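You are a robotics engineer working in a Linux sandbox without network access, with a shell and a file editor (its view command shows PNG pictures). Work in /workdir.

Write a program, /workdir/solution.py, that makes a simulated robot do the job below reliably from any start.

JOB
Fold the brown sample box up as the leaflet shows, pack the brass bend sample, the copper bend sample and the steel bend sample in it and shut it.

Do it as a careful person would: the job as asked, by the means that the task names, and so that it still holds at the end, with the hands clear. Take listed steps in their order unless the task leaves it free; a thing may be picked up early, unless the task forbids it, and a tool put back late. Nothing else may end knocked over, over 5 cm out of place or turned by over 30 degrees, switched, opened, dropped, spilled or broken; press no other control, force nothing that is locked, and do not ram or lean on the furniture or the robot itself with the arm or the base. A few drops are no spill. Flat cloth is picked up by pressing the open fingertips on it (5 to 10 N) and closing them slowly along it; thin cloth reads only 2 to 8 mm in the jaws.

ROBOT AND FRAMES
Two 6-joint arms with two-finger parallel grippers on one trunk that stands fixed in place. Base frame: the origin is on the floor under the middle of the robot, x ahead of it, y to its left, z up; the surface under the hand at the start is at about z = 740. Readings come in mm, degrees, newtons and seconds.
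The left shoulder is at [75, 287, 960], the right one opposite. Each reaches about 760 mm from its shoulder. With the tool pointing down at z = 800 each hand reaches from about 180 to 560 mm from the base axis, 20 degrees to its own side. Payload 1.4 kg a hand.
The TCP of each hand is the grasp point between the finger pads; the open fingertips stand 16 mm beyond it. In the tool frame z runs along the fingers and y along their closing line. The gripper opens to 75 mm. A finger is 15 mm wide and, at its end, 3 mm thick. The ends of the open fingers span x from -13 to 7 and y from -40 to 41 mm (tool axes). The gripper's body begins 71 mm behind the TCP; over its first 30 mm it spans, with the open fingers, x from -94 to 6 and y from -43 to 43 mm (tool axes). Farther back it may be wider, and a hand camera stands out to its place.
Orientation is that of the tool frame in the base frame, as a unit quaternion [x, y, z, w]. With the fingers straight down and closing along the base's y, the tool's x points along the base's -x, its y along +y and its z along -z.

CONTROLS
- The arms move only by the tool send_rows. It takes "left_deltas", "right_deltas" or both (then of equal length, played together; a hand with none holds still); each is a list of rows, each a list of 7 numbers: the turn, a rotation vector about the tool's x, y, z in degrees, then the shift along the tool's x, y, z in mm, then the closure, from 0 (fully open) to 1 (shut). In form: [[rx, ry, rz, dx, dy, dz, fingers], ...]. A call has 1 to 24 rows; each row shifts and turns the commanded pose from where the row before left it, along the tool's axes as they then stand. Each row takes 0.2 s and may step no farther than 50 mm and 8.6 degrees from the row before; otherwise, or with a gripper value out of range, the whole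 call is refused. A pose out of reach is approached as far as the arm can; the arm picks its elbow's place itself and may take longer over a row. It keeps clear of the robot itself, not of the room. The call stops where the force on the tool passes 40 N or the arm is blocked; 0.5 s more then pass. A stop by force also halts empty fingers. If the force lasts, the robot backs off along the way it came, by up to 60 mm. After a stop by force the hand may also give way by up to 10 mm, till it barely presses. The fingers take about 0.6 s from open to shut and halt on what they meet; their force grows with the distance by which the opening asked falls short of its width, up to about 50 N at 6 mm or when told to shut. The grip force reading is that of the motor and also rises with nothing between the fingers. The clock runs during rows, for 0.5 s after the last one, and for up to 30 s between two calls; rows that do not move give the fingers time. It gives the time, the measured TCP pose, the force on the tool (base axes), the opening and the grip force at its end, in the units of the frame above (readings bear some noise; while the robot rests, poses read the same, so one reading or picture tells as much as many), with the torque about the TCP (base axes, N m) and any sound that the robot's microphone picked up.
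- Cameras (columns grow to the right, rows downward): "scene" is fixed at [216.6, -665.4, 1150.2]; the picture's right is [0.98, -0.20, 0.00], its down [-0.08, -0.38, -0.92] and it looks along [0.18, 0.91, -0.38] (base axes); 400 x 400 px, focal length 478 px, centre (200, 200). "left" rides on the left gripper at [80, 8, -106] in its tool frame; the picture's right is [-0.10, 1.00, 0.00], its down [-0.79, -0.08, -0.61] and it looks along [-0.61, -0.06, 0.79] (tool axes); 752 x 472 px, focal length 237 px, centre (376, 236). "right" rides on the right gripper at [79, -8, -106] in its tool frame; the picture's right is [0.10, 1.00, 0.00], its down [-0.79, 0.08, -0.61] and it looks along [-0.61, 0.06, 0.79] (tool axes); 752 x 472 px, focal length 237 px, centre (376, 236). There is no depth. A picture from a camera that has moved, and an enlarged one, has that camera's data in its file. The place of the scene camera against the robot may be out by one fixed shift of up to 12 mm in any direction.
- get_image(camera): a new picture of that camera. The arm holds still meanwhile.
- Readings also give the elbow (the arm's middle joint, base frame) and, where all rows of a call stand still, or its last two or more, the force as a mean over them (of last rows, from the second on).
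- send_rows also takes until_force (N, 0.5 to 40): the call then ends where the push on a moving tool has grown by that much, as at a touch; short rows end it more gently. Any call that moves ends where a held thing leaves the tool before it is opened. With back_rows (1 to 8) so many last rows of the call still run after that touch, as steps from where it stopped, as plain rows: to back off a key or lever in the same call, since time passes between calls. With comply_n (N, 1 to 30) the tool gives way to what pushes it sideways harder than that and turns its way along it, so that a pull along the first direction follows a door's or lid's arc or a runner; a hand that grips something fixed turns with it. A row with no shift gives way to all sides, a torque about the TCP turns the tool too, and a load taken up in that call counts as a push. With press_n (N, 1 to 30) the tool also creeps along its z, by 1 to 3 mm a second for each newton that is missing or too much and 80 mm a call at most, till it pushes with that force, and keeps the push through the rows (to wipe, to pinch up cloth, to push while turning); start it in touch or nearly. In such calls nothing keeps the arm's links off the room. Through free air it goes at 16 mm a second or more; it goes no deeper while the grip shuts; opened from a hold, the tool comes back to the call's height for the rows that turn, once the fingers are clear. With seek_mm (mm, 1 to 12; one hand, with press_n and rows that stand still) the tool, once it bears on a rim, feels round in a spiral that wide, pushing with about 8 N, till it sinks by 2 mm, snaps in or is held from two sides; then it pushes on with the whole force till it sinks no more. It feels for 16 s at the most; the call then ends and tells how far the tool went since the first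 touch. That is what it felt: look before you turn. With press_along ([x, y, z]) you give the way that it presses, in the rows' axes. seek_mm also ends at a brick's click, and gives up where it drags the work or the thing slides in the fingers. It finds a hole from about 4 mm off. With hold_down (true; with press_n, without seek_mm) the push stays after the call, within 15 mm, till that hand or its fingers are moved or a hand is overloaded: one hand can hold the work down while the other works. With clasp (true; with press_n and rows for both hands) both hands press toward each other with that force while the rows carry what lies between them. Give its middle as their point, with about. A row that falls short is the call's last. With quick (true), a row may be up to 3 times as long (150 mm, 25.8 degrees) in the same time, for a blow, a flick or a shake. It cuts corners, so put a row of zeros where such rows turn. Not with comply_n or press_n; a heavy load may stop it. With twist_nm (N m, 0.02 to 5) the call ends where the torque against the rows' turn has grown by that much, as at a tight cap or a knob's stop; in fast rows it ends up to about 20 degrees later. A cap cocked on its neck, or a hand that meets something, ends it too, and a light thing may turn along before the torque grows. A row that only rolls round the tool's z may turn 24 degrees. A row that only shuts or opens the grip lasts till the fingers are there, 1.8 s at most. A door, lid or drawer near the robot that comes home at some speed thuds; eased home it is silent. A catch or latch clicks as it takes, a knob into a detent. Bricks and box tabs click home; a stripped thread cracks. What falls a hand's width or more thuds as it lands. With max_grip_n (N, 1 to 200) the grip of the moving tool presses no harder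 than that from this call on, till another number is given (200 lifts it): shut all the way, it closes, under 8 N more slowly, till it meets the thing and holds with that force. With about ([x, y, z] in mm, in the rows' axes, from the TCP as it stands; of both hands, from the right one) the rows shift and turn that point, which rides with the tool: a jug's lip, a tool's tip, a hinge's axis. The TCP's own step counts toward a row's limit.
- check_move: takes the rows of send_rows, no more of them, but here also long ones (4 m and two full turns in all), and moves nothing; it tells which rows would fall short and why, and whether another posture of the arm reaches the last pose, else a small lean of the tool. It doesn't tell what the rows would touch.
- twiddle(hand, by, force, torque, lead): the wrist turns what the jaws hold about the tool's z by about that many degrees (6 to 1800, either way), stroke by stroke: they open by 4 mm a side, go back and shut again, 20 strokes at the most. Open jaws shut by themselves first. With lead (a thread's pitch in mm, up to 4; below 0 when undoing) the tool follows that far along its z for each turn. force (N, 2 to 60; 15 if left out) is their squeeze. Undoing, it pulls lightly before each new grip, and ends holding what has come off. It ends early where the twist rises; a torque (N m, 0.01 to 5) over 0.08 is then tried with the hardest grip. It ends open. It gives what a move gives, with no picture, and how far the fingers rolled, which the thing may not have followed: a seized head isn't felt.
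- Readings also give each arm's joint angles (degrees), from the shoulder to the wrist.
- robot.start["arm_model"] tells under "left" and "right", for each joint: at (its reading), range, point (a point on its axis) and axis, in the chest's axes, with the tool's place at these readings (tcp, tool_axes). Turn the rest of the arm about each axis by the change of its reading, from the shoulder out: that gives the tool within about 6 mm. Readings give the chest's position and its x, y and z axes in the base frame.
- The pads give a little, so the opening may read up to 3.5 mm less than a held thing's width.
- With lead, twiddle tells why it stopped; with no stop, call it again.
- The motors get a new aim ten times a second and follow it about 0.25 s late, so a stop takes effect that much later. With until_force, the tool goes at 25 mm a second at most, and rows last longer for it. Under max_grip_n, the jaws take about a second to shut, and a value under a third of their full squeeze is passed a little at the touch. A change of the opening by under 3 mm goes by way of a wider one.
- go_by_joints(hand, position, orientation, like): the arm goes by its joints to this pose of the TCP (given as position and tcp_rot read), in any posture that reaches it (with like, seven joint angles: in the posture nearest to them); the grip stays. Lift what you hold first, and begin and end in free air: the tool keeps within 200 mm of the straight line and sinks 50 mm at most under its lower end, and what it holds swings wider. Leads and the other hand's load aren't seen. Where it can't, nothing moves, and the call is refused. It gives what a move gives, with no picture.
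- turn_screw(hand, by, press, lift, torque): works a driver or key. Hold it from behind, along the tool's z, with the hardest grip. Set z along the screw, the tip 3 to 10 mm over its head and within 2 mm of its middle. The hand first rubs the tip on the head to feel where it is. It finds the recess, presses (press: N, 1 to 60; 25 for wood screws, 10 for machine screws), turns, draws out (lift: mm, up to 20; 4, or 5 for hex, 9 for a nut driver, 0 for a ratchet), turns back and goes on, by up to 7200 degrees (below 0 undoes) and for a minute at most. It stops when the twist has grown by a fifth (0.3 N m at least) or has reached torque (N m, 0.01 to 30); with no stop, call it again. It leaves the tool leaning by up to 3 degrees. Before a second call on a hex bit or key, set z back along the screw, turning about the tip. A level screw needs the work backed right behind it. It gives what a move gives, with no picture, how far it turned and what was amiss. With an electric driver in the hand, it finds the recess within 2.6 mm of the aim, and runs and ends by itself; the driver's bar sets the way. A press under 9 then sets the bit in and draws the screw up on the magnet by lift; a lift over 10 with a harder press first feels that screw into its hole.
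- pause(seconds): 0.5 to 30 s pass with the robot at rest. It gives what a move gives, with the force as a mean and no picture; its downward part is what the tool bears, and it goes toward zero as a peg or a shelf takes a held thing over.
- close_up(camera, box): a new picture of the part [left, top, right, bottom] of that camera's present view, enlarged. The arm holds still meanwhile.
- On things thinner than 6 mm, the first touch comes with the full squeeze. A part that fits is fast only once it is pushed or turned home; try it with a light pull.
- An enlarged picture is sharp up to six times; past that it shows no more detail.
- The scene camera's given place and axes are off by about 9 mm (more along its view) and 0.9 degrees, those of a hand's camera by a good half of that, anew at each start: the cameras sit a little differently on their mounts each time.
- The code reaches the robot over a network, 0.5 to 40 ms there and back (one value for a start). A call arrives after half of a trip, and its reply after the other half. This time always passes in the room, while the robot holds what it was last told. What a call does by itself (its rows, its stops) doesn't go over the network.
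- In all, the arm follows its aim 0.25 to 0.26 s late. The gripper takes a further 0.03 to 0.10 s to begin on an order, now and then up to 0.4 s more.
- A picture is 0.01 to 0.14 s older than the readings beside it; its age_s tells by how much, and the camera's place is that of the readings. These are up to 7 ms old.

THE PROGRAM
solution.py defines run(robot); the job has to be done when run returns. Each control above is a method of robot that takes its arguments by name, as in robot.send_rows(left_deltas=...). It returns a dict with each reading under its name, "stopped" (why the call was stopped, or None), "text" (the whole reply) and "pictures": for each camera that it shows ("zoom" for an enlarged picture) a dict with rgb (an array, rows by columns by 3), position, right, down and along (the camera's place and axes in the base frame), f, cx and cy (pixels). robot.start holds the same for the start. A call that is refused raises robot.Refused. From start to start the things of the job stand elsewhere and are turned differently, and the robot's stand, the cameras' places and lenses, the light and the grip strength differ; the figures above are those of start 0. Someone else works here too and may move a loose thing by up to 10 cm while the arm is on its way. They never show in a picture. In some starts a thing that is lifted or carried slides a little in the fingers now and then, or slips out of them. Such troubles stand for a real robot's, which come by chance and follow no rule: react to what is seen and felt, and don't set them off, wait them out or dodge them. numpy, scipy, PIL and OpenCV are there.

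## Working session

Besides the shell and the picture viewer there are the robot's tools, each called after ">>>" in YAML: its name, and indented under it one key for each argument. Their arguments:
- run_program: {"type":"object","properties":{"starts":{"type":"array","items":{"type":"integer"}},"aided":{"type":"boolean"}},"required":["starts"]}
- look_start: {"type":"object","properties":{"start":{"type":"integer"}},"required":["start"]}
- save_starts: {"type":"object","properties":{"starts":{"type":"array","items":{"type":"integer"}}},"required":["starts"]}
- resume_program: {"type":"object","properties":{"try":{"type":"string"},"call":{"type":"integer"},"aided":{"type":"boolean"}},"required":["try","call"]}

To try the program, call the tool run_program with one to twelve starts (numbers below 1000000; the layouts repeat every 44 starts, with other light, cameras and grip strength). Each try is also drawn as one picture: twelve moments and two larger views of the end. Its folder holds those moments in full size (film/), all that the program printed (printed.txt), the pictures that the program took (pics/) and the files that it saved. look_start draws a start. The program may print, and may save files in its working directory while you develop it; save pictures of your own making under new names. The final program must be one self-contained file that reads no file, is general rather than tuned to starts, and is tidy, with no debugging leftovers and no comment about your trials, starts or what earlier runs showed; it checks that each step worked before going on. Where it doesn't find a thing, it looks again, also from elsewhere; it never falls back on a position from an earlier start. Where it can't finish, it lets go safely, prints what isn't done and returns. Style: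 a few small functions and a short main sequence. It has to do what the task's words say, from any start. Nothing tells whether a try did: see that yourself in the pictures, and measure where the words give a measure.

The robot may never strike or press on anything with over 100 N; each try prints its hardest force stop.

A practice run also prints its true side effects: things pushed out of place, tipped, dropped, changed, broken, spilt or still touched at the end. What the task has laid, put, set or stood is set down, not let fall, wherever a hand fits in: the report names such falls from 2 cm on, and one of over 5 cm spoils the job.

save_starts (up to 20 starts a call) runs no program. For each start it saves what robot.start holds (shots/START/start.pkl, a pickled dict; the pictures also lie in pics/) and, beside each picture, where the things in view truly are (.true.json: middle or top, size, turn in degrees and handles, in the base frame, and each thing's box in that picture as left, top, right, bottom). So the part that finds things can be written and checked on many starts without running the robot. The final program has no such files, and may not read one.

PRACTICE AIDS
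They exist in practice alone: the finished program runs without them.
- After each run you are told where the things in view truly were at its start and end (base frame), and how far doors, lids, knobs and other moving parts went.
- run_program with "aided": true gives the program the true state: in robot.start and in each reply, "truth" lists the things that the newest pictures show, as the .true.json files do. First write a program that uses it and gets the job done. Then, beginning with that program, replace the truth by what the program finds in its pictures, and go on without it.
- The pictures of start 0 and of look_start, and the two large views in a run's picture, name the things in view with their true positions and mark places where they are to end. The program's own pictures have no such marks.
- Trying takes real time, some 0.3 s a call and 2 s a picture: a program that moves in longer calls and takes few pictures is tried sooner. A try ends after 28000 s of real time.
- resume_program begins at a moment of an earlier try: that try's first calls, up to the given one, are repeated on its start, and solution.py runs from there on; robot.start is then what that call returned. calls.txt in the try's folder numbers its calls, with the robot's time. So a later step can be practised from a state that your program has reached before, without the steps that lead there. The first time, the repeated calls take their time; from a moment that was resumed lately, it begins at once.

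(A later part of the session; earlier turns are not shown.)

```bash
cd /workdir; cat src/f_move.py src/i_main.py
```

```text
# ---------------------------------------------------------------- moving things about

def set_opening(rig, arm, opening, **options):
    arm.opening = opening
    rig.play({arm: [arm.goal] * 4}, **options)


def slide(rig, ways, force):
    """Presses shut fingertips on something and draws it over the table; ways gives each hand's poses."""
    for arm, way in ways.items():
        arm.opening, arm.point = 0, TIP
        rig.fly(arm, raised(way[0], 60), max_grip_n=20)
        rig.land(arm, way[0], (0, 0, -force))
    paths = {}
    for arm, way in ways.items():
        steps = np.diff([at(T, TIP) for T in way], axis=0)
        pushes = 0.5 * force * steps / np.maximum(np.linalg.norm(steps, axis=1, keepdims=True), 0.5) - (0, 0, force)
        paths[arm] = [(way[0], dict(push=arm.push + t * (pushes[0] - arm.push))) for t in (0.3, 0.6, 0.8)]
        paths[arm] += [(T, dict(push=push)) for T, push in zip(way[1:], pushes)]
    rig.play(paths, 2)
    rig.play({arm: rig.ramp(arm, [arm.goal] * 4, np.zeros(3)) + between(arm.goal, raised(arm.goal, 60), 15) for arm in ways})


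def passage(rig, target):
    """Places of the box on its way to a target."""
    change = target - rig.state[PLACE]
    return np.linspace(rig.state[PLACE], target, 3 + int((np.linalg.norm(change[:2]) + 3 * abs(change[2])) / 7))


def riding(rig, arm, places, point, yaw):
    """The poses of a hand that stays on a point of the box while that goes through these places."""
    spots = np.array([at(box_frame(place), (*point, CARD)) for place in places])
    if Table.read(rig.table.top, spots).min() < 10 or (arm is rig.right and arm.distance(spots).max() > 590):
        raise Trouble('there is no hold on the blank')
    ends = [arm.leaned(tool_pose(spot + (0, 0, 35), yaw, 0, -15), 0) for spot in spots[[0, -1]]]
    turns = [ends[0]] + between(*ends, math.inf, math.inf, least=len(spots) - 1)
    return [pose(T[:3, :3], spot - T[:3, :3] @ TIP) for T, spot in zip(turns, spots)]


def drag(rig, target):
    """Slides the blank; it takes both hands to turn it, so one alone first brings it within their reach."""
    change = target - rig.state[PLACE]
    turn = change[2]
    places = passage(rig, target + change * (0.1, 0.1, 0) + (0, 0, 4 * np.sign(turn)))
    ways = None
    if abs(turn) > 3:
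        with contextlib.suppress(Trouble):
            ways = {rig.left: riding(rig, rig.left, places, (np.clip(-turn, -45, 45), 190), -70),
                    rig.right: riding(rig, rig.right, places, (0, -40), 90)}
    park(rig, rig.right)
    if ways is None:
        places[:, 2] = places[0, 2]
        ways = {rig.left: riding(rig, rig.left, places, (0, 0), -70)}
    slide(rig, ways, 12)
    rig.state[PLACE] = places[-2]
    park(rig, rig.right)
    rig.loosen(15, 6)
    overlook(rig)


def overlook(rig):
    """Finds the box again from high above."""
    arm = rig.left
    arm.opening, arm.point = 75, TIP
    x, y, _ = at(rig.box, (0, 20, 0))
    top = rim_in(folded(rig.state[ANGLES]), slice(None))[:, 2].max()
    look(rig, arm, arm.leaned(tool_pose((max(x, 290), y, TABLE + max(130, top + 50)), -70)))


def look_at_front(rig, ranges=None):
    rig.right.opening, rig.right.point = 75, TIP
    rig.loosen(3, 2)
    look(rig, rig.right, rig.tool((-30, -140, 100), 0, -10, -10), ranges)


def grip_front(rig):
    """Holds the tray by its front wall."""
    arm = rig.right
    arm.opening, arm.point = 35, TIP
    goal = rig.tool((-15, -80.7, 27), 0, 0, -20)
    rig.fly(arm, raised(goal, 50))
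    rig.go(arm, goal, mm=12, hold=1)
    rig.settle(arm)
    set_opening(rig, arm, 0, max_grip_n=30)
    if not 6 < arm.gap < 16:
        raise Trouble('the front wall is not in the hand')


def let_go(rig, arm):
    rig.press(arm, np.zeros(3), hold=0)
    set_opening(rig, arm, 30)
    rig.lift(arm, 55)


def tow(rig, target):
    """Slides the tray by its front wall."""
    arm = rig.right
    park(rig, rig.left)
    look_at_front(rig)
    grip_front(rig)
    rig.go(arm, box_frame(target) @ inv(rig.box) @ arm.goal, mm=10, degrees=2, hold=1)
    rig.settle(arm, 2)
    rig.state[PLACE] = target
    rig.loosen(6, 4)
    let_go(rig, arm)
    look_at_front(rig)


# the least and the most x, y and turn of the box at which the hands can do a part of the job, and the best
FOR_SIDES = vec(350, 125, -8), vec(412, 200, 12), vec(400, 150, 0)
FOR_FRONT = vec(385, 120, -5), vec(413, 162, 10), vec(400, 150, 0)
FOR_PACKING = vec(365, 0, -8), vec(420, 85, 8), vec(395, 40, 0)
FOR_FLAPS = vec(345, 5, -6), vec(425, 90, 14), vec(395, 40, 0)
FOR_LID = vec(375, 10, -4), vec(412, 65, 4), vec(395, 40, 0)


def room(rig, places, bounds, finger):
    """By how many mm the box at each place, and a finger beside it, keep within what is allowed."""
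    rim = rim_in(folded(rig.state[ANGLES]), np.arange(0, len(RIM), 10))
    points = np.array([[-70, -70, 0], [-70, np.clip(finger[1], 70, 240), 0], [0, -70 if rig.locked else -205, 0], finger, *rim])
    spots = places[:, :1] + 1j * places[:, 1:2] + np.exp(1j * np.radians(places[:, 2:])) * (points[:, 0] + 1j * points[:, 1])
    spots = np.stack([spots.real, spots.imag], -1)
    margins = [Table.read(rig.table.top, spots[:, :3]), Table.read(rig.table.free, spots[:, 3:]) - 4, spots[:, 3:4, 0] - 247,
               (places - bounds[0]) * (1, 1, 2.5), (bounds[1] - places) * (1, 1, 2.5)]
    return np.hstack(margins).min(1)


def best_place(rig, bounds, finger=(0, 0, 0)):
    places = np.stack(np.meshgrid(*map(np.arange, bounds[0], bounds[1] + 1, (4, 10, 2))), -1).reshape(-1, 3)
    margins = room(rig, places, bounds, finger)
    best = (np.minimum(margins, 14) - 0.05 * np.linalg.norm((places - bounds[2]) * (1, 0.5, 3), axis=1)).argmax()
    return places[best], margins[best]


def arrange(rig, bounds, finger=(0, 0, 0)):
    """Moves the box, if need be, to where there is room to work on it; tells whether it did."""
    for moves in range(6):
        target, margin = best_place(rig, bounds, finger)
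        if room(rig, rig.state[None, PLACE], bounds, finger)[0] >= min(4 * rig.mishaps, margin - 6 - moves):
            return moves > 0
        clear_way(rig, passage(rig, target))
        (tow if rig.locked else drag)(rig, target)
    raise Trouble('the box does not go where there is room for it')


def gap_to_box(rig, spots, places):
    """How far spots lie from the box, and from the room a hand needs before it, wherever it is among these places."""
    if rig.locked:
        low, high = vec((-88, -105)), vec((88, 335))
    else:
        low, high = vec((-131, -140), (-77, -195), (-5, -280)), vec((131, 335), (77, 0), (50, 0))
    gaps = []
    for place in places:
        inside = at(inv(box_frame(place)), np.insert(spots[..., :2], 2, TABLE, -1))[..., None, :2]
        gaps.append(np.linalg.norm(np.maximum(np.maximum(low - inside, inside - high), 0), axis=-1).min(-1))
    return np.min(gaps, 0)


def free_spots(rig, name, places):
    """Spots on the table to set a sample aside, the best first."""
    spots = GRID[::2, ::2].reshape(-1, 2)
    far = rig.right.distance(spots)
    places = [*places[::4], places[-1], places[-1] if rig.locked else best_place(rig, FOR_FRONT)[0]]
    margins = [gap_to_box(rig, spots, places) - 62, 2 * Table.read(rig.table.top, spots) - 90,
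               Table.read(rig.table.free, spots) - 55, (520 - far) / 3, (far - 300) / 2, spots[:, 0] - 280]
    margins += [np.linalg.norm(spots - other[:2], axis=1) - 80 for key, other in rig.samples.items() if key != name]
    cost = (np.minimum(margins, 0) ** 2).sum(0) + 0.3 * np.linalg.norm(spots - rig.samples[name][:2], axis=1)
    return spots[np.argsort(cost)[:240:2]]


def grasp_for(arm, sample, pitches):
    """A pose that takes a sample by its two long walls, and its pitch; None where there is none."""
    for pitch in pitches:
        for roll in (0, -10, 10):
            for yaw in sorted(sample[2] + 180 * np.arange(-2, 3), key=lambda yaw: abs(yaw - arm.bearing(sample)))[:2]:
                goal = tool_pose((*sample[:2], TABLE + 3), yaw, roll, pitch)
                if arm.easy(goal) and arm.easy(raised(goal, 45)):
                    return goal, pitch
    return None


def take(rig, name, goal):
    arm = rig.right
    arm.opening, arm.point = min(SAMPLES[name][0] + 24, 72), TIP
    rig.fly(arm, raised(goal, 62))
    rig.go(arm, raised(goal, 25), hold=2)
    rig.settle(arm, 2)
    height = rig.feel(arm, goal)
    if height < 8:
        rig.go(arm, raised(goal, height + 5), hold=1)
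        rig.settle(arm, 1.5)
        set_opening(rig, arm, 0, max_grip_n=30)
    note2(rig, arm, name, height)
    rig.carried = goal
    rig.go(arm, raised(goal, 45), mm=10, hold=1)
    if height >= 8 or arm.gap <= 12:
        rig.carried = None
    return rig.carried is not None


def put(rig, goal, height):
    """Carries what the right hand holds at a height and sets it down; False if it was lost on the way."""
    arm = rig.right
    rig.go(arm, raised(goal, height), mm=22, hold=1)
    rig.settle(arm, 1.5)
    held = arm.gap > 12
    if held:
        rig.go(arm, raised(goal, 14), mm=12, hold=1)
        rig.settle(arm, 1.5)
        rig.go(arm, raised(goal, -3), mm=4, hold=2)
        held = arm.gap > 12
        set_opening(rig, arm, arm.gap + 12)
    rig.carried = None
    rig.go(arm, raised(goal, 75), mm=15)
    return held


def rake(rig, name, spot):
    """Draws a sample toward a spot with the fingertips pressed on it."""
    arm, sample = rig.right, rig.samples[name][:2]
    way = (spot - sample) / max(1, np.linalg.norm(spot - sample) / 120)
    start = vec(*(sample - 4 * way / np.linalg.norm(way)), TABLE + 12)
    for roll, turn in itertools.product((0, -32), (70, 45, 20, -70)):
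        with contextlib.suppress(Trouble):
            first, last = (arm.leaned(tool_pose(place, arm.bearing(start) + turn, roll), 0) for place in (start, start + (*way, 0)))
            break
    else:
        raise Trouble(f'the {name} sample is out of reach')
    slide(rig, {arm: [first] + between(first, last, 7, 3, least=2)}, 5)
    rig.samples[name][:2] += way


def ways_to_set(arm, spots, pitch):
    """Poses that set a sample down on one of these spots so that it can be taken again for packing."""
    for spot in spots:
        for yaw in (arm.bearing(spot), 80):
            goal, again = (tool_pose((*spot, TABLE + 3), yaw, 0, lean) for lean in (pitch, -26))
            if all(arm.easy(T) for T in (goal, raised(goal, 45), again)):
                yield goal


def set_aside(rig, name, places):
    """Takes a sample to a free spot, or draws it toward one if it can't be taken."""
    arm, spots = rig.right, free_spots(rig, name, places)
    grasp = grasp_for(arm, rig.samples[name], (-20, -30, 0, 20))
    if grasp is None:
        rake(rig, name, spots[0])
    elif take(rig, name, grasp[0]):
        goal = next(ways_to_set(arm, spots, grasp[1]), grasp[0])
        if put(rig, goal, 45):
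            rig.samples[name][:2] = at(goal, TIP)[:2]
    elif np.linalg.norm(rig.samples[name] - find_sample(rig, name)) < 15:
        rake(rig, name, spots[0])


def clear_way(rig, places):
    """Sets aside the samples that lie in the way of the box at these places, the nearest first."""
    for name in sorted(rig.samples, key=lambda name: rig.right.distance(rig.samples[name])):
        if name not in rig.packed and gap_to_box(rig, rig.samples[name], places) < 42:
            for _ in range(7):
                if gap_to_box(rig, find_sample(rig, name), places) > 38:
                    break
                set_aside(rig, name, places)
            else:
                raise Trouble(f'the {name} sample stays in the way')


def in_tray(rig, sample):
    return at(inv(rig.box), (*sample[:2], TABLE))[:2]


def pack(rig, name):
    """Lays a sample in its place in the tray."""
    arm, slot = rig.right, vec(*SAMPLES[name][1], CARD + 3)
    for _ in range(8):
        sample = find_sample(rig, name)
        place = in_tray(rig, sample)
        if (abs(place) < (43, 42)).all():
            rig.packed.add(name)
            return
        grasp = grasp_for(arm, sample, (-20, -28))
        if (abs(place) < 80).all():
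            rake(rig, name, at(rig.box, slot * 0.7)[:2])
        elif grasp is None:
            set_aside(rig, name, rig.state[None, PLACE])
        elif take(rig, name, grasp[0]):
            if arm.distance(sample) > 430 and place[0] > -80:
                brink = place * min(1, 140 / abs(place).max())
                rig.go(arm, arm.leaned(rig.tool((*brink, 48), 0, 0, grasp[1])), mm=22)
            rig.lift(arm, 30)
            if put(rig, rig.tool(slot, 0, 0, grasp[1]), 72):
                sample[:2] = at(rig.box, slot)[:2]
        elif np.linalg.norm(sample - find_sample(rig, name)) < 15:
            rake(rig, name, free_spots(rig, name, rig.state[None, PLACE])[0])
    raise Trouble(f'the {name} sample is not packed')


# ---------------------------------------------------------------- the job

def withdraw(rig, arm):
    """Lets go of the card and draws the fingers out along their length."""
    arm.relax()
    if at(arm.goal, TIP)[2] < TABLE + 150:
        arm.opening = min(arm.gap + 14, 75) if arm.gap > 2 else 0
        rig.play({arm: [arm.goal] * 3})
        rig.back_out(arm, 55)


def recover(rig):
    """Puts a carried sample back, takes both hands clear and finds the box again."""
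    if rig.carried is not None:
        with contextlib.suppress(Trouble):
            rig.right.relax()
            rig.lift(rig.right, max(1, TABLE + 80 - at(rig.right.goal, TIP)[2]))
            put(rig, rig.carried, 75)
    for action, arm in itertools.product((withdraw, park), (rig.right, rig.left)):
        with contextlib.suppress(Trouble):
            action(rig, arm)
    with contextlib.suppress(Trouble):
        rig.loosen(8, 4)
        overlook(rig)


def attempt(rig, step):
    """Does a step, which goes on from what it finds, and tries again after a mishap."""
    for rig.mishaps in range(6):
        try:
            step(rig)
            return True
        except (Trouble, rig.robot.Refused) as trouble:
            print(f'{step.__name__}: {trouble}')
            trace(rig)
            recover(rig)
    return False


STEPS = [survey, raise_sides, fold_front_ears, roll_front, fold_back_ears, pack_samples, crease_lid, shut_box]


def run(robot):
    rig = Rig(robot)
    left_to_do = list(STEPS)
    while left_to_do and attempt(rig, left_to_do[0]):
        left_to_do.pop(0)
    for arm in (rig.right, rig.left):
        with contextlib.suppress(Trouble, robot.Refused):
            park(rig, arm)
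    if left_to_do:
        print('Not done:', ', '.join(step.__name__.replace('_', ' ') for step in left_to_do))
```

```bash
cd /workdir; cat src/g_fold.py
```

```text
# ---------------------------------------------------------------- folding

# flap: its width, and the tool's yaw for bending it
FLAPS = {'near side': (51.4, -90), 'far side': (51.4, -90), 'near wing': (43.4, -90), 'far wing': (43.4, -90),
         'tuck': (41.6, 0), 'inner wall': (48.5, 0)}


def flap(name):
    """A flap's width, the tool's yaw, a point of the crease, the way out, and which finger is the inner one."""
    width, yaw = FLAPS[name]
    _, hinge, outward, _ = PANELS[name]
    return width, yaw, vec(*hinge, 0), vec(*outward, 0), -np.sign(np.dot(outward, (-sin(yaw), cos(yaw))))


def look_at_flap(rig, arm, name, limits):
    """Measures a flap's fold from where its edge shows against the table: from outside, and from inside once it is steep."""
    _, yaw, hinge, outward, _ = flap(name)
    arm.point, arm.opening = TIP, 75
    rig.loosen(8, 3)
    for away in (48 - 20 * outward[0], -45):
        view = hinge + away * outward + 20 * vec(cos(yaw), sin(yaw), 0) + (0, 0, 85)
        look(rig, arm, arm.leaned(rig.tool(view, yaw)), {name: limits})
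        if rig.angle(name) < 62:
            return
        limits = 50, rig.angle(name), 100


def curl(rig, arm, name, most):
    """Bends a flap further with one hand.

    The inner fingertip stands on the card inside the crease, the outer finger closes on the flap's edge,
    and the hand rolls about the inner tip. The crease keeps about half of the bend.
    """
    width, yaw, hinge, outward, inner = flap(name)
    start = max(rig.angle(name), 0)
    edge = width * cos(start) + 1.5 * sin(start)
    inset = min((71.5 if start < 10 else 68) - edge, 54)

    def step(roll, gap, squeeze=0):
        point = vec(0, inner * (gap / 2 + 2.5), 16)
        return rig.tool(hinge - outward * inset + (0, 0, CARD), yaw, inner * roll, 0, point), dict(point=point, opening=min(gap - squeeze, 75))

    level, steepest = -2.3 if start < 6 else -1.0, 32 if name in ('inner wall', 'far wing') else 26
    goal, changes = step(level, 75)
    vars(arm).update(changes)
    rig.fly(arm, raised(goal, 75))
    rig.land(arm, goal, (0, 0, -22))
    rig.press(arm, outward * (2.5 * outward[0] - 1.5) + (0, 0, -22), rows=2, hold=0)
    note('pinch', rig, arm, name, 'land')
    touch = inset + edge - 2.5
    rig.play({arm: [step(level, gap, 6) for gap in np.linspace(75, touch, 4)[1:]]}, max_grip_n=13)
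    note('pinch', rig, arm, name, 'shut')
    way = []
    for roll in np.linspace(level, steepest, 7)[1:]:
        rise = min(width * sin(start) + inset * sin(roll), width)
        way.append((roll, math.sqrt(width ** 2 - rise ** 2) + inset * cos(roll) - 1))
    rig.play({arm: [step(*place, 7) for place in way]}, max_grip_n=12)
    note('pinch', rig, arm, name, '')
    if most > 90 and steepest + math.degrees(math.asin(rise / width)) > 68:
        rig.play({arm: [step(steepest, gap, 4) for gap in np.linspace(arm.gap, inset * cos(steepest), 9)[1:]]}, 1, max_grip_n=13)
        note('pinch', rig, arm, name, '')
    way = [(steepest, arm.gap)]
    if start > 42 and most > 120:
        radius = inset * sin(steepest) + 1.5
        for angle in np.linspace(90 + steepest, most, 9)[1:]:
            across, up = inset + radius * cos(angle) + 1.5 * sin(angle), radius * sin(angle) - 1.5 * cos(angle) - 1.5
            way.append((math.degrees(math.atan2(up, across)), math.hypot(across, up) - 2.5))
        for part in (way[1:5], way[5:]):
            rig.play({arm: [step(*place, 2) for place in part]}, 1, max_grip_n=17)
            note('pinch', rig, arm, name, '')
    back = way[::-2] + [(steepest, gap) for gap in np.linspace(way[0][1], 75, 4)[1:]]
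    rig.play({arm: [step(*place, -6) for place in back]})
    rig.lift(arm, 65)
    look_at_flap(rig, arm, name, (0, start + 10, 100 if most > 90 else 40))
    note('pinch', rig, arm, name, 'end')


def bend(rig, name, enough, most, bounds):
    """Curls a flap with the left hand until it stays bent far enough."""
    width, _, hinge, outward, _ = flap(name)
    for passes in range(8):
        if arrange(rig, bounds, hinge + (width + 9) * outward) or passes == 0:
            park(rig, rig.right)
            look_at_flap(rig, rig.left, name, (0, rig.angle(name), 100))
        if rig.angle(name) >= enough:
            return
        curl(rig, rig.left, name, most)
    raise Trouble(f'the {name} does not stay bent')


def sweep(rig, name):
    """Folds a side that has its first bend far over with the flat of one finger, while the other hand holds the base down."""
    arm, holder = rig.left, rig.right
    width, yaw, hinge, outward, inner = flap(name)

    def step(angle, share=1.0, away=0.0):
        if angle < 90:
            out = width * cos(angle) + 1.5 * sin(angle)
            up = max(1, 1.5 + width * sin(angle) - np.interp(angle, [12, 40, 90], [11, 16, 11]))
            force = -outward * np.interp(angle, [40, 70, 90], [8.5, 6, 5.6]) + (0, 0, np.interp(angle, [12, 25, 35], [0, 1.2, 0]))
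        else:
            out, up = (width - 10.4) * cos(angle) + 1.5 * sin(angle), 1.5 + (width - 10.4) * sin(angle) - 1.5 * cos(angle)
            force = 5.6 * (-outward * sin(angle) + (0, 0, cos(angle)))
        goal = rig.tool(hinge + outward * (out + away) + (0, 27, up), yaw, -3 * inner, -15, (0, -inner * 37.5, 16))
        return goal, dict(push=rig.box[:3, :3] @ force * share)

    def brace(rows, force):
        return rig.ramp(holder, [holder.goal] * rows, force * outward + (0, 0, -16))

    park(rig, arm)
    holder.opening, holder.point = 0, TIP
    goal = rig.tool((-5, -51, CARD), 0, -30, -5)
    rig.fly(holder, raised(goal, 85), max_grip_n=20)
    rig.land(holder, goal, (0, 0, -16))
    arm.opening, arm.point = 75, vec(0, -inner * 37.5, 16)
    rig.loosen(3, 2)
    look(rig, arm, raised(step(rig.angle(name), away=12)[0], 70))
    start = rig.angle(name)
    rig.go(arm, raised(step(start, away=10)[0], 12), mm=15, hold=1)
    rig.go(arm, step(start, away=10)[0], mm=4, hold=1)
    rig.settle(arm, 1.5)
    rig.play({arm: [step(start, share, 10 * max(1 - 2 * share, 0)) for share in np.linspace(0, 1, 7)[1:]], holder: brace(6, 5.5 + 1.5 * outward[0])})
    rig.play({arm: [step(angle) for angle in np.linspace(start, 65, 11)[1:]]}, 1)
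    rep(rig, arm, 'half')
    rig.loosen(10, 4)
    look(rig, arm, ranges={name: (0, 65, 95)})
    reached = rig.angle(name)
    if reached > 40:
        rig.play({arm: [step(angle) for angle in np.linspace(reached, 145, 15)[1:]], holder: brace(14, 3.5 + 1.5 * outward[0])}, 1)
        reached = 145
    rep(rig, arm, 'over')
    back = [step(reached - angle, max(0, 1 - angle / 45), 0.08 * angle) for angle in np.linspace(0, 0.6 * reached, 11)[1:]]
    rig.play({arm: back, holder: brace(10, 0)})
    rig.expect(name, reached / 2, 8)
    rig.lift(arm, 55)
    rig.back_out(holder, 60)
    park(rig, holder)
    look_at_flap(rig, arm, name, (0, reached / 2, 90))


def raise_sides(rig):
    """Folds both sides up; first, while a hand fits there, it gives the front edge the slight bend that lets a finger under it."""
    bend(rig, 'inner wall', 10, 0, FOR_SIDES)
    for name in ('far side', 'near side'):
        for enough in (10, 15, 18, 20):
            if rig.angle(name) < 64:
                bend(rig, name, enough, 0, FOR_SIDES)
                sweep(rig, name)
        if rig.angle(name) < 64:
            raise Trouble(f'the {name} does not stay up')


def ear_is_in(rig, name):
    rig.expect(name, dark_fold(rig, rig.left, rig.picture(rig.left), name), 5)
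    rep(rig, rig.left, 'sees ear %.0f' % rig.angle(name))
    return rig.angle(name) > 60


def fold_ear(rig, arm, name, most):
    """Leads an ear round its upright crease with the shut fingertips, which touch it near its free end only."""
    k, (_, (u, v), _, _) = NAMES.index(name), PANELS[name]
    arm.opening, arm.point = 0, TIP

    def step(angle, force):
        angles = rig.state[ANGLES]
        angles[k] = angle
        T = folded(angles)[k]
        goal = rig.tool(at(T, (np.sign(u) * 109, v + np.sign(v) * 47, -6)), *((-90, 0, -35) if v > 0 else (85 - rig.state[PLACE[2]], 0, -40)))
        return goal, dict(push=rig.box[:3, :3] @ T[:3, 2] * force)

    goal = step(-25, 0)[0]
    rig.fly(arm, raised(goal, 55), max_grip_n=20)
    rig.go(arm, goal, mm=12)
    rig.play({arm: [step(angle, 2) for angle in np.linspace(-25, most, 21)[1:]]}, 1)
    rep(rig, arm, 'ear')
    rig.play({arm: [step(angle, 0) for angle in np.linspace(most, 45, 9)[1:]]})
    rig.lift(arm, 55)
    rig.expect(name, 0.5 * most, 5)


def fold_front_ears(rig):
    """Folds each front ear in with the right hand while the left one keeps its side from giving way."""
    arrange(rig, FOR_FRONT)
    clear_way(rig, rig.state[None, PLACE])
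    for side in ('far side', 'near side'):
        ear = side.replace('side', 'front ear')
        for _ in range(4):
            park(rig, rig.right)
            look_at_flap(rig, rig.left, side, (40, 70, 95))
            if ear_is_in(rig, ear):
                break
            straddle(rig, rig.left, side)
            stand(rig, side, 82)
            look_at_front(rig, {side: (70, 82, 92)})
            rep(rig, rig.left, 'sees side %.0f' % rig.angle(side))
            fold_ear(rig, rig.right, ear, 155)
            regrip(rig, rig.left, 74)
            rig.expect(side, 73, 5)
            park(rig, rig.right)
            rig.lift(rig.left, 75)
        else:
            raise Trouble(f'the {ear} does not stay in')


def on_arc(centre, radius, angle, force, dip=0):
    """Where a fingertip stands behind a panel that swings up toward the lid, and how it pushes."""
    way = vec(0, sin(angle), cos(angle))
    return vec(0, centre[0] - radius * cos(angle), centre[1] + radius * sin(angle)) - 1.5 * way, force * vec(0, sin(angle + dip), cos(angle + dip))


def scoop_front(rig, arm):
    """Slips a fingertip under the slightly raised front edge and bends the front wall half up."""
    arm.opening, arm.point = 75, vec(0, -37.5, 16)

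    def step(place, force, roll=-55):
        return rig.tool(place, 0, roll, 0, arm.point), dict(push=rig.box[:3, :3] @ force)

    goal = step((0, -205, 2), np.zeros(3))[0]
    rig.fly(arm, raised(goal, 70))
    height = 3.2 + rig.feel(arm, goal)
    rep(rig, arm, 'felt')
    rig.go(arm, step((0, -203, height), np.zeros(3))[0], mm=3, hold=2)
    rig.settle(arm, 0.7, 3)
    rep(rig, arm, 'front')
    rig.play({arm: [step((0, v, height), np.zeros(3), -55) for v in np.linspace(-203, -184, 6)[1:]]}, 1)
    rep(rig, arm, 'under')
    for part in np.split(np.linspace(0, 72, 13)[1:], 2):
        rig.play({arm: [step(*on_arc((-84.2, height + 1.5), 99 - angle / 8, angle, min(2.5, angle / 5)), -55 + angle / 4) for angle in part]})
        rep(rig, arm, 'up')
    rig.play({arm: [step(*on_arc((-84.2, 3), 90 + max(0, 50 - angle), angle, 0), -55 + angle / 4) for angle in np.linspace(72, 15, 8)[1:]]})
    rig.lift(arm, 70)


def straddle(rig, arm, name):
    """Holds the base down with the inner fingertip while the outer finger waits outside a side."""
    _, yaw, _, outward, inner = flap(name)
    arm.opening, arm.point = 74, vec(6, inner * 38.2, 16)
    goal = rig.tool(47 * outward + (0, 62, CARD), yaw, 2 * inner, -30, arm.point)
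    rig.fly(arm, raised(goal, 75), hold=1)
    rig.land(arm, goal, (0, 0, -15))


def regrip(rig, arm, opening, hold=0, **options):
    """Changes the opening while the inner fingertip stays where it is."""
    path = []
    for gap in np.linspace(arm.opening, opening, 8)[1:]:
        point = vec(6, np.sign(arm.point[1]) * (gap / 2 + 1.2), 16)
        path.append((pose(arm.goal[:3, :3], at(arm.goal, arm.point - point)), dict(point=point, opening=gap)))
    rig.play({arm: path}, hold, **options)


def stand(rig, side, angle=89):
    """Draws a straddled side up to an angle."""
    regrip(rig, rig.left, 26 + 2.2 * (89 - angle), 3, max_grip_n=10)
    rig.expect(side, angle, 2)
    rep(rig, rig.left, 'stood')


def front_step(rig, place, force, roll, gap):
    """The inner fingertip at a place over the front of the tray; the outer one stands a gap before and below it."""
    point = vec(0, gap / 2 + 1.2, 16)
    return rig.tool(place - vec(25, 0, 0), 0, roll, -20, point), dict(point=point, opening=gap, push=rig.box[:3, :3] @ force)


WALL_FOOT, WALL_TOP, INNER_TOP = (-84.2, 1.5), (-84.2, 52.4), (-77.3, 52.4)


def raise_front(rig, arm):
    """Pushes the front wall up against the ears."""
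    start = max(rig.angle('front wall') - 4, 4)
    goal, changes = front_step(rig, *on_arc(WALL_FOOT, 122, start, 0), -43, 0)
    vars(arm).update(changes)
    rig.fly(arm, raised(goal, 60), max_grip_n=30)
    rig.go(arm, goal, mm=12)
    under = [front_step(rig, *on_arc(WALL_FOOT, radius, start, 0), -43, 0) for radius in (110, 98, 87, 78, 78)]
    up = [front_step(rig, *on_arc(WALL_FOOT, 77, start + (88 - start) * t, min(3, 12 * t), 35), -43, min(54, 100 * t))
          for t in np.linspace(0, 1, 13)[1:]]
    rig.play({arm: under + up})
    rep(rig, arm, 'up')


def level_front(rig, arm):
    """Leads the inner wall over the ears. The finger stays near the wall's top, so that the first crease takes the bend."""
    for part in np.split(np.linspace(0, 1, 13)[1:], 3):
        rig.play({arm: [front_step(rig, *on_arc(WALL_TOP, 26, 100 + 70 * t, min(9, 3 + 20 * t), 15), -43, 54) for t in part]})
        rep(rig, arm, 'over')


def tip_front(rig, arm):
    """Presses the wall top flat and the inner wall half down. If that rests on an ear, eases off and presses farther out."""
    def step(radius, angle, force, t):
        return front_step(rig, on_arc(WALL_TOP, radius, angle, 0)[0], vec(0, *force), -43 + 10 * t, 54 - 6 * t)

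    shares = np.linspace(0, 1, 9)[1:]
    for radius in (26, 32, 38, 42):
        rig.play({arm: [step(radius, 170 + 35 * t, (1.5, -min(13, 8 + 12 * t)), t) for t in shares]}, 1)
        rep(rig, arm, 'flat')
        if rig.where(arm)[2] < 38:
            return True
        rig.play({arm: [step(radius + 6 * t, 190 - 30 * t, (1.5 + 3.5 * t, -max(2, 13 - 18 * t)), 1 - t) for t in shares]}, 2)
        rep(rig, arm, 'eased')
    return False


def lock_front(rig, arm):
    """Pinches the inner wall against the front wall until its tabs snap into their slots."""
    path, clicks = [], rig.clicks
    for t in np.linspace(0, 1, 13)[1:]:
        place, force = on_arc(INNER_TOP, 21 + 5 * t, 207 + 63 * t, 11)
        _, across, up = place - (0, -86, 27) + max(0, 1 - 4 * t) * vec(0, 13, 11)
        path.append(front_step(rig, place, force * (0, 0, 1), -math.degrees(math.atan2(up, across)), math.hypot(across, up) - 1.2))
    rig.play({arm: path}, max_grip_n=30)
    rep(rig, arm, 'down')
    set_opening(rig, arm, 0, max_grip_n=200)
    rep(rig, arm, 'shut')
    for twist in (1500, 2100, 2800, 2800, 2800):
        if arm.gap > 12:
            rock(rig, arm, -8, -1400)
        if 5 < arm.gap < 12:
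            rock(rig, arm, 10, twist)
        if rig.clicks > clicks + 1:
            break
    return rig.clicks > clicks


def rock(rig, arm, roll, twist):
    """Rolls the squeezing hand about the top of the wall, which draws the inner wall down (or up) along it, and back."""
    rest, axis, pivot = arm.goal, -rig.box[:3, 0], at(rig.box, (0, -82, 52))

    def step(share):
        R = rotv(axis * math.radians(roll * share))
        push = vec(0, 0, -14 * min(1, 2 * share) * (roll > 0))
        return pose(R, pivot - R @ pivot) @ rest, dict(twist=twist * share * axis, push=push)

    rig.play({arm: [step(share) for share in (0, 0, *np.linspace(0, 1, 7))]}, 1, max_grip_n=200)
    rep(rig, arm, 'rock %d' % twist)
    rig.play({arm: [step(share) for share in (1, *np.linspace(1, 0, 5))]}, max_grip_n=14 if roll > 0 else 200)
    rep(rig, arm, 'back')


def expect_front(rig, wall, top, inner, doubt):
    for name, angle in zip(('front wall', 'wall top', 'inner wall'), (wall, top, inner)):
        rig.expect(name, angle, doubt)


def roll_over(rig):
    """Raises the front wall and rolls the inner wall over the ears, while the left hand stands up the sides."""
    left, right = rig.left, rig.right
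    if rig.angle('front wall') < 17:
        arrange(rig, FOR_FRONT)
    look_at_flap(rig, left, 'near side', (40, 70, 95))
    straddle(rig, left, 'near side')
    for _ in range(4):
        look_at_front(rig, {'front wall': (0, rig.angle('front wall'), 70)})
        if rig.angle('front wall') > 17:
            break
        scoop_front(rig, right)
        rig.expect('front wall', 30, 8)
    else:
        raise Trouble('the front wall does not come up')
    raise_front(rig, right)
    stand(rig, 'near side')
    expect_front(rig, 48, 25, 18, 8)
    level_front(rig, right)
    regrip(rig, left, 74)
    rig.lift(left, 75)
    straddle(rig, left, 'far side')
    stand(rig, 'far side')
    expect_front(rig, 48, 50, 40, 8)
    rig.locked = tip_front(rig, right) and lock_front(rig, right)
    if rig.locked:
        expect_front(rig, 90, 77, 103, 1.5)
        for ear in ('near front ear', 'far front ear'):
            rig.expect(ear, 90, 1.5)
    let_go(rig, right)
    park(rig, right)
    regrip(rig, left, 74)
    rig.lift(left, 75)


def roll_front(rig):
    """Closes the front of the tray, and checks that it holds itself and both sides upright."""
    if not rig.locked:
        roll_over(rig)
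    rig.loosen(8, 4)
    rig.left.opening, rig.left.point = 75, TIP
    walls = 'near side', 'far side', 'front wall'
    look(rig, rig.left, rig.tool((0, 20, 110), -90, 0, 0), {name: (40, 89, 92) for name in walls})
    rep(rig, rig.left, 'rolled %.0f %.0f %.0f' % tuple(map(rig.angle, walls)))
    if rig.angle('front wall') < 75 or not rig.locked:
        rig.locked = False
        expect_front(rig, min(rig.angle('front wall'), 60), 40, 60, 8)
    if not rig.locked or rig.angle('near side') + rig.angle('far side') < 158:
        raise Trouble('the front wall does not hold the sides')
    for name in walls:
        rig.expect(name, 89.5, 1)


def fold_back_ears(rig):
    left = rig.left
    arrange(rig, FOR_PACKING)
    park(rig, left)
    look_at_front(rig)
    grip_front(rig)
    rig.press(rig.right, (0, 0, -6))
    for ear in ('near back ear', 'far back ear'):
        for view in (190, 190, 170, 205):
            left.opening = 75
            rig.loosen(3, 2)
            look(rig, left, rig.tool((0, view, 110), -90, 0, -15))
            if ear_is_in(rig, ear):
                break
            fold_ear(rig, left, ear, 185)
        else:
            raise Trouble(f'the {ear} does not stay in')
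    let_go(rig, rig.right)


def pack_samples(rig):
    arrange(rig, FOR_PACKING)
    park(rig, rig.left)
    for name in SAMPLES:
        look_at_front(rig)
        pack(rig, name)
```

```bash
cd /workdir; cat src/h_lid.py; cat dev/hooks.py; cat dev/y2.py; cat dev/mk2; cat dev/final.py; cat dev/sum
```

```text
# ---------------------------------------------------------------- shutting

def crease_lid(rig):
    """Bends the wings square, and the tuck less far, so that it will press on the front wall and hold the lid shut."""
    for name, enough, most in (('far wing', 85, 182), ('near wing', 85, 182), ('tuck', 45, 110)):
        bend(rig, name, enough, most, FOR_FLAPS)


def lift_lid(rig, arm):
    """Lifts the lid by its tuck, so that it stays far enough off the table to get a finger under it."""
    tuck = rig.angle('tuck')

    def step(angle):
        angles, lid = np.zeros(len(NAMES)), min(angle, 9)
        angles[[NAMES.index(name) for name in ('back wall', 'lid', 'tuck')]] = angle, lid, tuck - angle / 4
        return rig.tool(at(folded(angles)[-1], (0, 293.4 + 20, 1.5)), 0, 90 - tuck - 0.75 * angle - lid, -10)

    arm.opening, arm.point = 35, TIP
    back = pose(np.eye(3), (0, 0, -45))
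    rig.fly(arm, raised(step(0) @ back, 30))
    rig.play({arm: [step(0) @ back] + between(step(0) @ back, step(0), mm=12)}, 1)
    set_opening(rig, arm, 0, max_grip_n=20)
    rig.play({arm: [step(angle) for angle in np.linspace(0, 60, 16)[1:]]}, 1)
    rep(rig, arm, 'lifted')
    rig.play({arm: [step(angle) for angle in np.linspace(60, 20, 9)[1:]]})
    rep(rig, arm, 'lowered')
    set_opening(rig, arm, 40)
    rig.go(arm, arm.goal @ back, mm=15)
    rep(rig, arm, 'free')


LID_CREASE = vec(0, 84.2, 52.4)


def turned(angle):
    """The way a panel points that has swung up from the lid's side by an angle."""
    return vec(0, cos(angle), sin(angle))


def lid_step(rig, angle, reach=80, gap=0, push=None):
    """A fingertip behind the lid, which has turned by an angle in all; opened, the other one stands by the crease."""
    centre, radius = (vec(0, 84.2, 1.5), reach + 51) if angle < 90 else (LID_CREASE, reach)
    point = vec(0, -gap / 2 - 1.2, 16)
    goal = rig.tool(centre + radius * turned(angle) - 2 * turned(angle + 90), 0, np.interp(angle, [40, 90, 145, 190], [52, 35, 35, -10]), -15, point)
    if push is None:
        return goal, dict(point=point, opening=gap, push=rig.box[:3, :3] @ turned(angle + 90) * min(1, angle / 60) * 230 / radius)
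    force, lever = push
    return goal, dict(point=point + (0, reach - lever, 0), opening=gap, push=rig.box[:3, :3] @ force)


def tuck_step(rig, v, z, force=0, roll=-22):
    """The shut fingers before the tuck, their upright face toward its edge."""
    return rig.tool((0, v, z), 0, roll, -10), dict(push=rig.box[:3, :3] @ vec(0, force, 0))


def look_at_lid(rig):
    """Measures the two folds of the lid; once both have been bent, they spring back alike."""
    rig.left.opening, rig.left.point = 75, TIP
    rig.loosen(4, 2)
    ranges = {('back wall', 'lid'): (25, 75, 94)} if rig.angle('lid') > 20 else {'back wall': (0, rig.angle('back wall'), 60)}
    look(rig, rig.left, rig.left.leaned(rig.tool((-10, 200, 235), 0, 0, -15)), ranges)
    rep(rig, rig.left, 'lid %.0f %.0f' % (rig.angle('back wall'), rig.angle('lid')))


def shut_lid(rig, arm, helper):
    """Swings the back wall up and the lid over, while the helper holds the tray down by its front wall."""
    helper.opening, helper.point = 0, TIP
    goal = rig.tool((0, -80, 55), 0, -45, -10)
    rig.fly(helper, raised(goal, 30), max_grip_n=30)
    rig.land(helper, goal, (0, 3, -13))
    look_at_lid(rig)
    arm.opening = 0
    start = rig.angle('back wall') - 8
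    if rig.angle('lid') > 20:
        way = [(angle, 80) for angle in np.linspace(58, 90, 7)]
    else:
        way = [(start, reach) for reach in (215, 195, 175, 155)]
        way += [(angle, np.interp(angle, [50, 90], [138, 80])) for angle in np.linspace(start, 90, 13)]
    rig.fly(arm, raised(lid_step(rig, *way[0])[0], 70))
    rig.go(arm, lid_step(rig, *way[0])[0], mm=15)
    rig.play({arm: [lid_step(rig, *place) for place in way]})
    rep(rig, arm, 'up')
    for name in ('back wall', 'lid'):
        rig.expect(name, 50, 8)
    rig.play({arm: [lid_step(rig, angle, 78, np.interp(angle, [100, 140], [0, 69])) for angle in np.linspace(90, 150, 15)[1:]]}, 1)
    rep(rig, arm, 'over')
    rig.play({arm: [lid_step(rig, 150, 78, 69, ((0, -1, -force), 190 / force)) for force in np.linspace(3, 6, 4)]}, 1)
    rep(rig, arm, 'palm')
    guide_tuck(rig, arm, helper)


def guide_tuck(rig, arm, helper):
    """Brings the lid down, while the helper's upright finger bends the tuck in behind the front wall."""
    rig.lift(helper, 8)
    rig.go(helper, tuck_step(rig, -122, 68, roll=-45)[0])
    rig.go(helper, tuck_step(rig, -112, 74)[0], hold=1)
    rep(rig, helper, 'before'); peek(rig)
    way = [(150 + 3 * t, -112 + 39 * t, 74 - 6 * t, np.clip(9 * t - 2.5, 0, 5.5)) for t in np.linspace(0, 1, 11)[1:]]
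    way += [(153 + 15 * t, -73, max(61, 68 - 20 * t), 5.5 - 1.5 * t) for t in np.linspace(0, 1, 11)[1:]]
    for part in np.split(np.array(way), 4):
        rig.play({arm: [lid_step(rig, angle, 78, 69, ((0, -1 - 0.5 * force, -6 - force), (190 + 37 * force) / (6 + force))) for angle, _, _, force in part],
                  helper: [tuck_step(rig, *row[1:]) for row in part]}, 1)
        rep(rig, helper, 'down')
    peek(rig)
    rig.play({arm: [lid_step(rig, 168 + 13 * t, 78, 69, ((0, 3 * t - 3, -10 - 5 * t), 36 + 24 * t)) for t in np.linspace(0, 1, 9)[1:]],
              helper: [tuck_step(rig, -73 - 25 * t, 61 + 6 * t, max(0, 4 - 16 * t)) for t in np.linspace(0, 1, 9)[1:]]}, 1)
    rep(rig, arm, 'pressed'); peek(rig)
    rig.back_out(helper, 50)
    rig.go(helper, tuck_step(rig, -190, 110)[0])
    rig.lift(arm, 60)
    rep(rig, arm, 'free')
    park(rig, arm)


def shut_box(rig):
    left, right = rig.left, rig.right
    for _ in range(6):
        look_at_lid(rig)
        if rig.angle('back wall') + rig.angle('lid') > 172:
            return
        if arrange(rig, FOR_LID):
            continue
        look_at_front(rig)
        if rig.angle('back wall') > 13:
            shut_lid(rig, left, right)
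        else:
            grip_front(rig)
            rig.press(right, (0, 0, -6))
            rig.loosen(3, 2)
            look(rig, left, rig.tool((-30, 250, 110)))
            lift_lid(rig, left)
            let_go(rig, right)
            rig.expect('back wall', 20, 8)
    raise Trouble('the lid does not stay shut')


# ================================================================ development only
import pickle, time
np.set_printoptions(precision=1, suppress=True, linewidth=220)
_print = print
def print(*a):
    with open('out.txt', 'a') as f: _print(*a, file=f)
TRUE = {'near': 'left', 'far': 'right'}
def true_name(n): return 'brown sample box ' + {'tuck': 'lid flap', 'near wing': 'left lid wing', 'far wing': 'right lid wing'}.get(n, ' '.join(TRUE.get(w, w) for w in n.split()))
CAP = 1800
class Spy:
    def __init__(s, robot):
        s.r, s.start, s.Refused, s.calls, s.log, s.rig, s.last, s.truth = robot, robot.start, robot.Refused, 0, [], None, robot.start, {}
        s.truth.update({t['name']: t for t in robot.start.get('truth') or []})
    def __getattr__(s, n):
        def call(**k):
            r = getattr(s.r, n)(**k); s.calls += 1
            if n == 'check_move': return r
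            assert r.get('clock', 0) < CAP, 'time'
            s.truth.update({t['name']: t for t in r.get('truth') or []})
            e = dict(kind=n, call=s.calls, state=s.rig.state.copy(), opt={a: b for a, b in k.items() if 'deltas' not in a}, true={a: s.truth[true_name(a)]['now'] for a in NAMES[1:] if true_name(a) in s.truth}, tbox=s.truth.get('brown sample box'))
            if n in ('get_image', 'close_up'):
                p = dict(list(r['pictures'].values())[0]); p['rgb'] = cv2.imencode('.jpg', p['rgb'], [cv2.IMWRITE_JPEG_QUALITY, 96, cv2.IMWRITE_JPEG_SAMPLING_FACTOR, 0x111111])[1]; e['pic'] = p; e['cov'] = s.rig.cov.astype(np.float32)
            else:
                s.last = r
                odd = [l[:110] for l in r['text'].split('\n') if re.search('click|thud|sound|hear|stopped in|reach', l)]
                if odd: print('!!', r['clock'], *odd)
            e['r'] = {a: v for a, v in s.last.items() if a not in ('pictures', 'text', 'truth', 'arm_model')}
            e['arms'] = {h.name: dict(goal=h.goal, point=h.point, push=h.push, ordered=h.ordered, opening=h.opening) for h in (s.rig.left, s.rig.right)}
            s.log.append(e); return r
        return call
    def now(s, n): return s.truth.get(true_name(n), {}).get('now', np.nan)
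def ab(n): return ''.join(w[0] for w in n.split()).upper() + ('g' if 'wing' in n else '')
SHOWN = {}
def angles(rig, least=1.5):
    new = {n: rig.robot.now(n) for n in NAMES[1:] if abs(rig.robot.now(n) - SHOWN.get(n, 0)) > least}; SHOWN.update(new)
    return ' '.join('%s=%.0f' % (ab(n), a) for n, a in new.items())
LINE = []
def note(what, rig, arm, name, tag):
    z = (inv(rig.box) @ arm.pose)[:3, 2]
    if tag == 'land': LINE[:] = ['%.0f %s %.0f' % (rig.robot.last['clock'], name, rig.robot.now(name))]
    elif tag == 'end':
        print(*LINE, '-> %.0f (seen %.0f)' % (rig.robot.now(name), rig.angle(name)), rig.state[PLACE].round().astype(int))
    else: LINE.append('g%.0f/%.0fN:%.0f' % (arm.gap, arm.grip, rig.robot.now(name)))
_fit_box = fit_box
def fit_box(rig, eye, picture, *a, **k):
    before = (inv(rig.box) @ eye.pose)[:3, 3] if hasattr(eye, 'pose') else 0
    r = _fit_box(rig, eye, picture, *a, **k)
    if hasattr(eye, 'pose') and (VERBOSE or r[0] < 3 * r[1] + 20): print('  look', eye.name, r, (inv(rig.box) @ eye.pose)[:3, 3] - before, rig.state[PLACE])
    return r
VERBOSE = False
def ckpt(rig, name):
    spy = rig.robot; rig.robot = None; pickle.dump((rig, spy.calls, spy.truth), open(name + '.ck', 'wb')) if False else None
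    d = {k: (v if k not in ('left', 'right', 'scene') else None) for k, v in vars(rig).items()}
    arms = {h.name: {k: v for k, v in vars(h).items() if k not in ('chain', 'state')} for h in (rig.left, rig.right)}
    start = {k: v for k, v in (rig.first if hasattr(rig, 'first') else spy.start).items()}
    d['table'] = rig.table and vars(rig.table)
    d.pop('first', None); pickle.dump((d, arms, spy.calls, spy.truth, start), open(name + '.ck', 'wb')); rig.robot = spy; print('CKPT', name, spy.calls)
def begin(robot, path=None):
    spy = Spy(robot)
    if path:
        d, arms, spy.calls, spy.truth, start = pickle.load(open('/workdir/runs/' + path + '.ck', 'rb')); spy.start = start
    rig = Rig(spy); spy.rig = rig; rig.first = spy.start
    if path:
        rig.state[:] = d.pop('state'); vars(rig).update({k: v for k, v in d.items() if v is not None})
        for h in (rig.left, rig.right): vars(h).update(arms[h.name])
        for h in (rig.left, rig.right): h.calibrated = True
        if rig.table: t = Table.__new__(Table); vars(t).update(rig.table); rig.table = t
    return rig
def guarded(rig, f):
    import traceback
    try: f(rig)
    except (Trouble, AssertionError) as e: print('GAVE UP', e)
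    finally: pickle.dump(dict(log=rig.robot.log, start=rig.first), open('log.pkl', 'wb'))
def rep(rig, arm, tag=''):
    print('%.0f' % rig.robot.last['clock'], tag, arm.name[0], '%.0f,%.0f,%.0f' % tuple(rig.where(arm)), 'F%.0f,%.0f,%.0f' % tuple(-(np.array(rig.robot.last[arm.name + '_ft_force']) @ rig.box[:3, :3])), 'g%.0f/%.0f' % (arm.gap, arm.grip), angles(rig))
def peek(rig, half=150, c=(0, 0, 30)):
    p = Picture(rig.first['pictures']['scene']); X = at(inv(p.given) @ rig.box, c); x = p.pixels(X); k = half * p.f / X[2]
    rig.robot.close_up(camera='scene', box=[int(np.clip(v, 0, 400)) for v in (x[0] - k, x[1] - k, x[0] + k, x[1] + k)])
def note2(rig, arm, name, height): print('%.0f take' % rig.robot.last['clock'], name, 'h%.0f g%.0f' % (height, arm.gap))
def tbox(rig): t = rig.robot.truth.get('brown sample box'); return vec(*t['centre'][:2], t['yaw']) if t else vec(0, 0, 0)
_find_sample, _drag, _rake = find_sample, drag, rake
def find_sample(rig, name):
    p = _find_sample(rig, name); t = rig.robot.truth.get(name + ' bend sample')
    if t:
        e = np.r_[p[:2] - t['centre'][:2] - (rig.state[PLACE] - tbox(rig))[:2], (p[2] - t['yaw'] + 90) % 180 - 90]
        if VERBOSE or abs(e).max() > 6 or t['tilt'] > 10: print('  saw', name, p.round(), 'err', e.round(), 'tilt', t['tilt'])
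    return p
def drag(rig, target):
    a = rig.state[PLACE]; _drag(rig, target); print('%.0f drag' % rig.robot.last['clock'], a.round(), '>', target, '=', rig.state[PLACE].round(), tbox(rig))
def rake(rig, name, spot): print('%.0f rake' % rig.robot.last['clock'], name, rig.samples[name].round(), spot.round()); _rake(rig, name, spot)
_tow = tow
def tow(rig, target):
    a = rig.state[PLACE]; _tow(rig, target); print('%.0f tow' % rig.robot.last['clock'], a.round(), '>', target, '=', rig.state[PLACE].round())
def trace(rig):
    import traceback, sys
    print('   at %.0f' % rig.robot.last['clock'], '>'.join(f.name + ':%d' % f.lineno for f in traceback.extract_tb(sys.exc_info()[2])[1:] if f.name not in ('send', 'play', 'go')), rig.state[PLACE].round(), angles(rig))
    assert rig.mishaps < PATIENCE
PATIENCE = 2
def steps(first, last):
    def job(rig):
        angles(rig)
        for step in STEPS[first:last + 1]:
            assert attempt(rig, step); ckpt(rig, step.__name__)
    return job
def run(robot): guarded(begin(robot), steps(0, 7))
cd /workdir; cat src/[a-y]_*.py dev/hooks.py dev/$1.py > solution.py; python3 -m py_compile solution.py; [ -n "$2" ] && python3 dev/mock2.py $2 | cut -c1-200 | head -${3:-15}
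import glob,re,py_compile,sys
text=''.join(open(f).read() for f in sorted(glob.glob('/workdir/src/[a-y]_*.py')))
text='\n'.join(l for l in text.split('\n') if not re.match(r'\s+(note2?|rep|peek|trace)\(',l))
assert not re.search(r'\b(note2?|rep|peek|trace)\(',text)
out=sys.argv[1] if len(sys.argv)>1 else '/workdir/solution.py'
open(out,'w').write(text); py_compile.compile(out,doraise=True); print(len(text.split('\n')),'lines')
cd /workdir; for d in runs/$1_start*; do echo "== $d: $(grep CKPT $d/out.txt | awk '{printf "%s:%s ", substr($2,1,9), $3}')"; grep -A1 -E "^[a-z_]+: |GAVE" $d/out.txt | grep -v "^--" | cut -c1-${2:-170}; done
```

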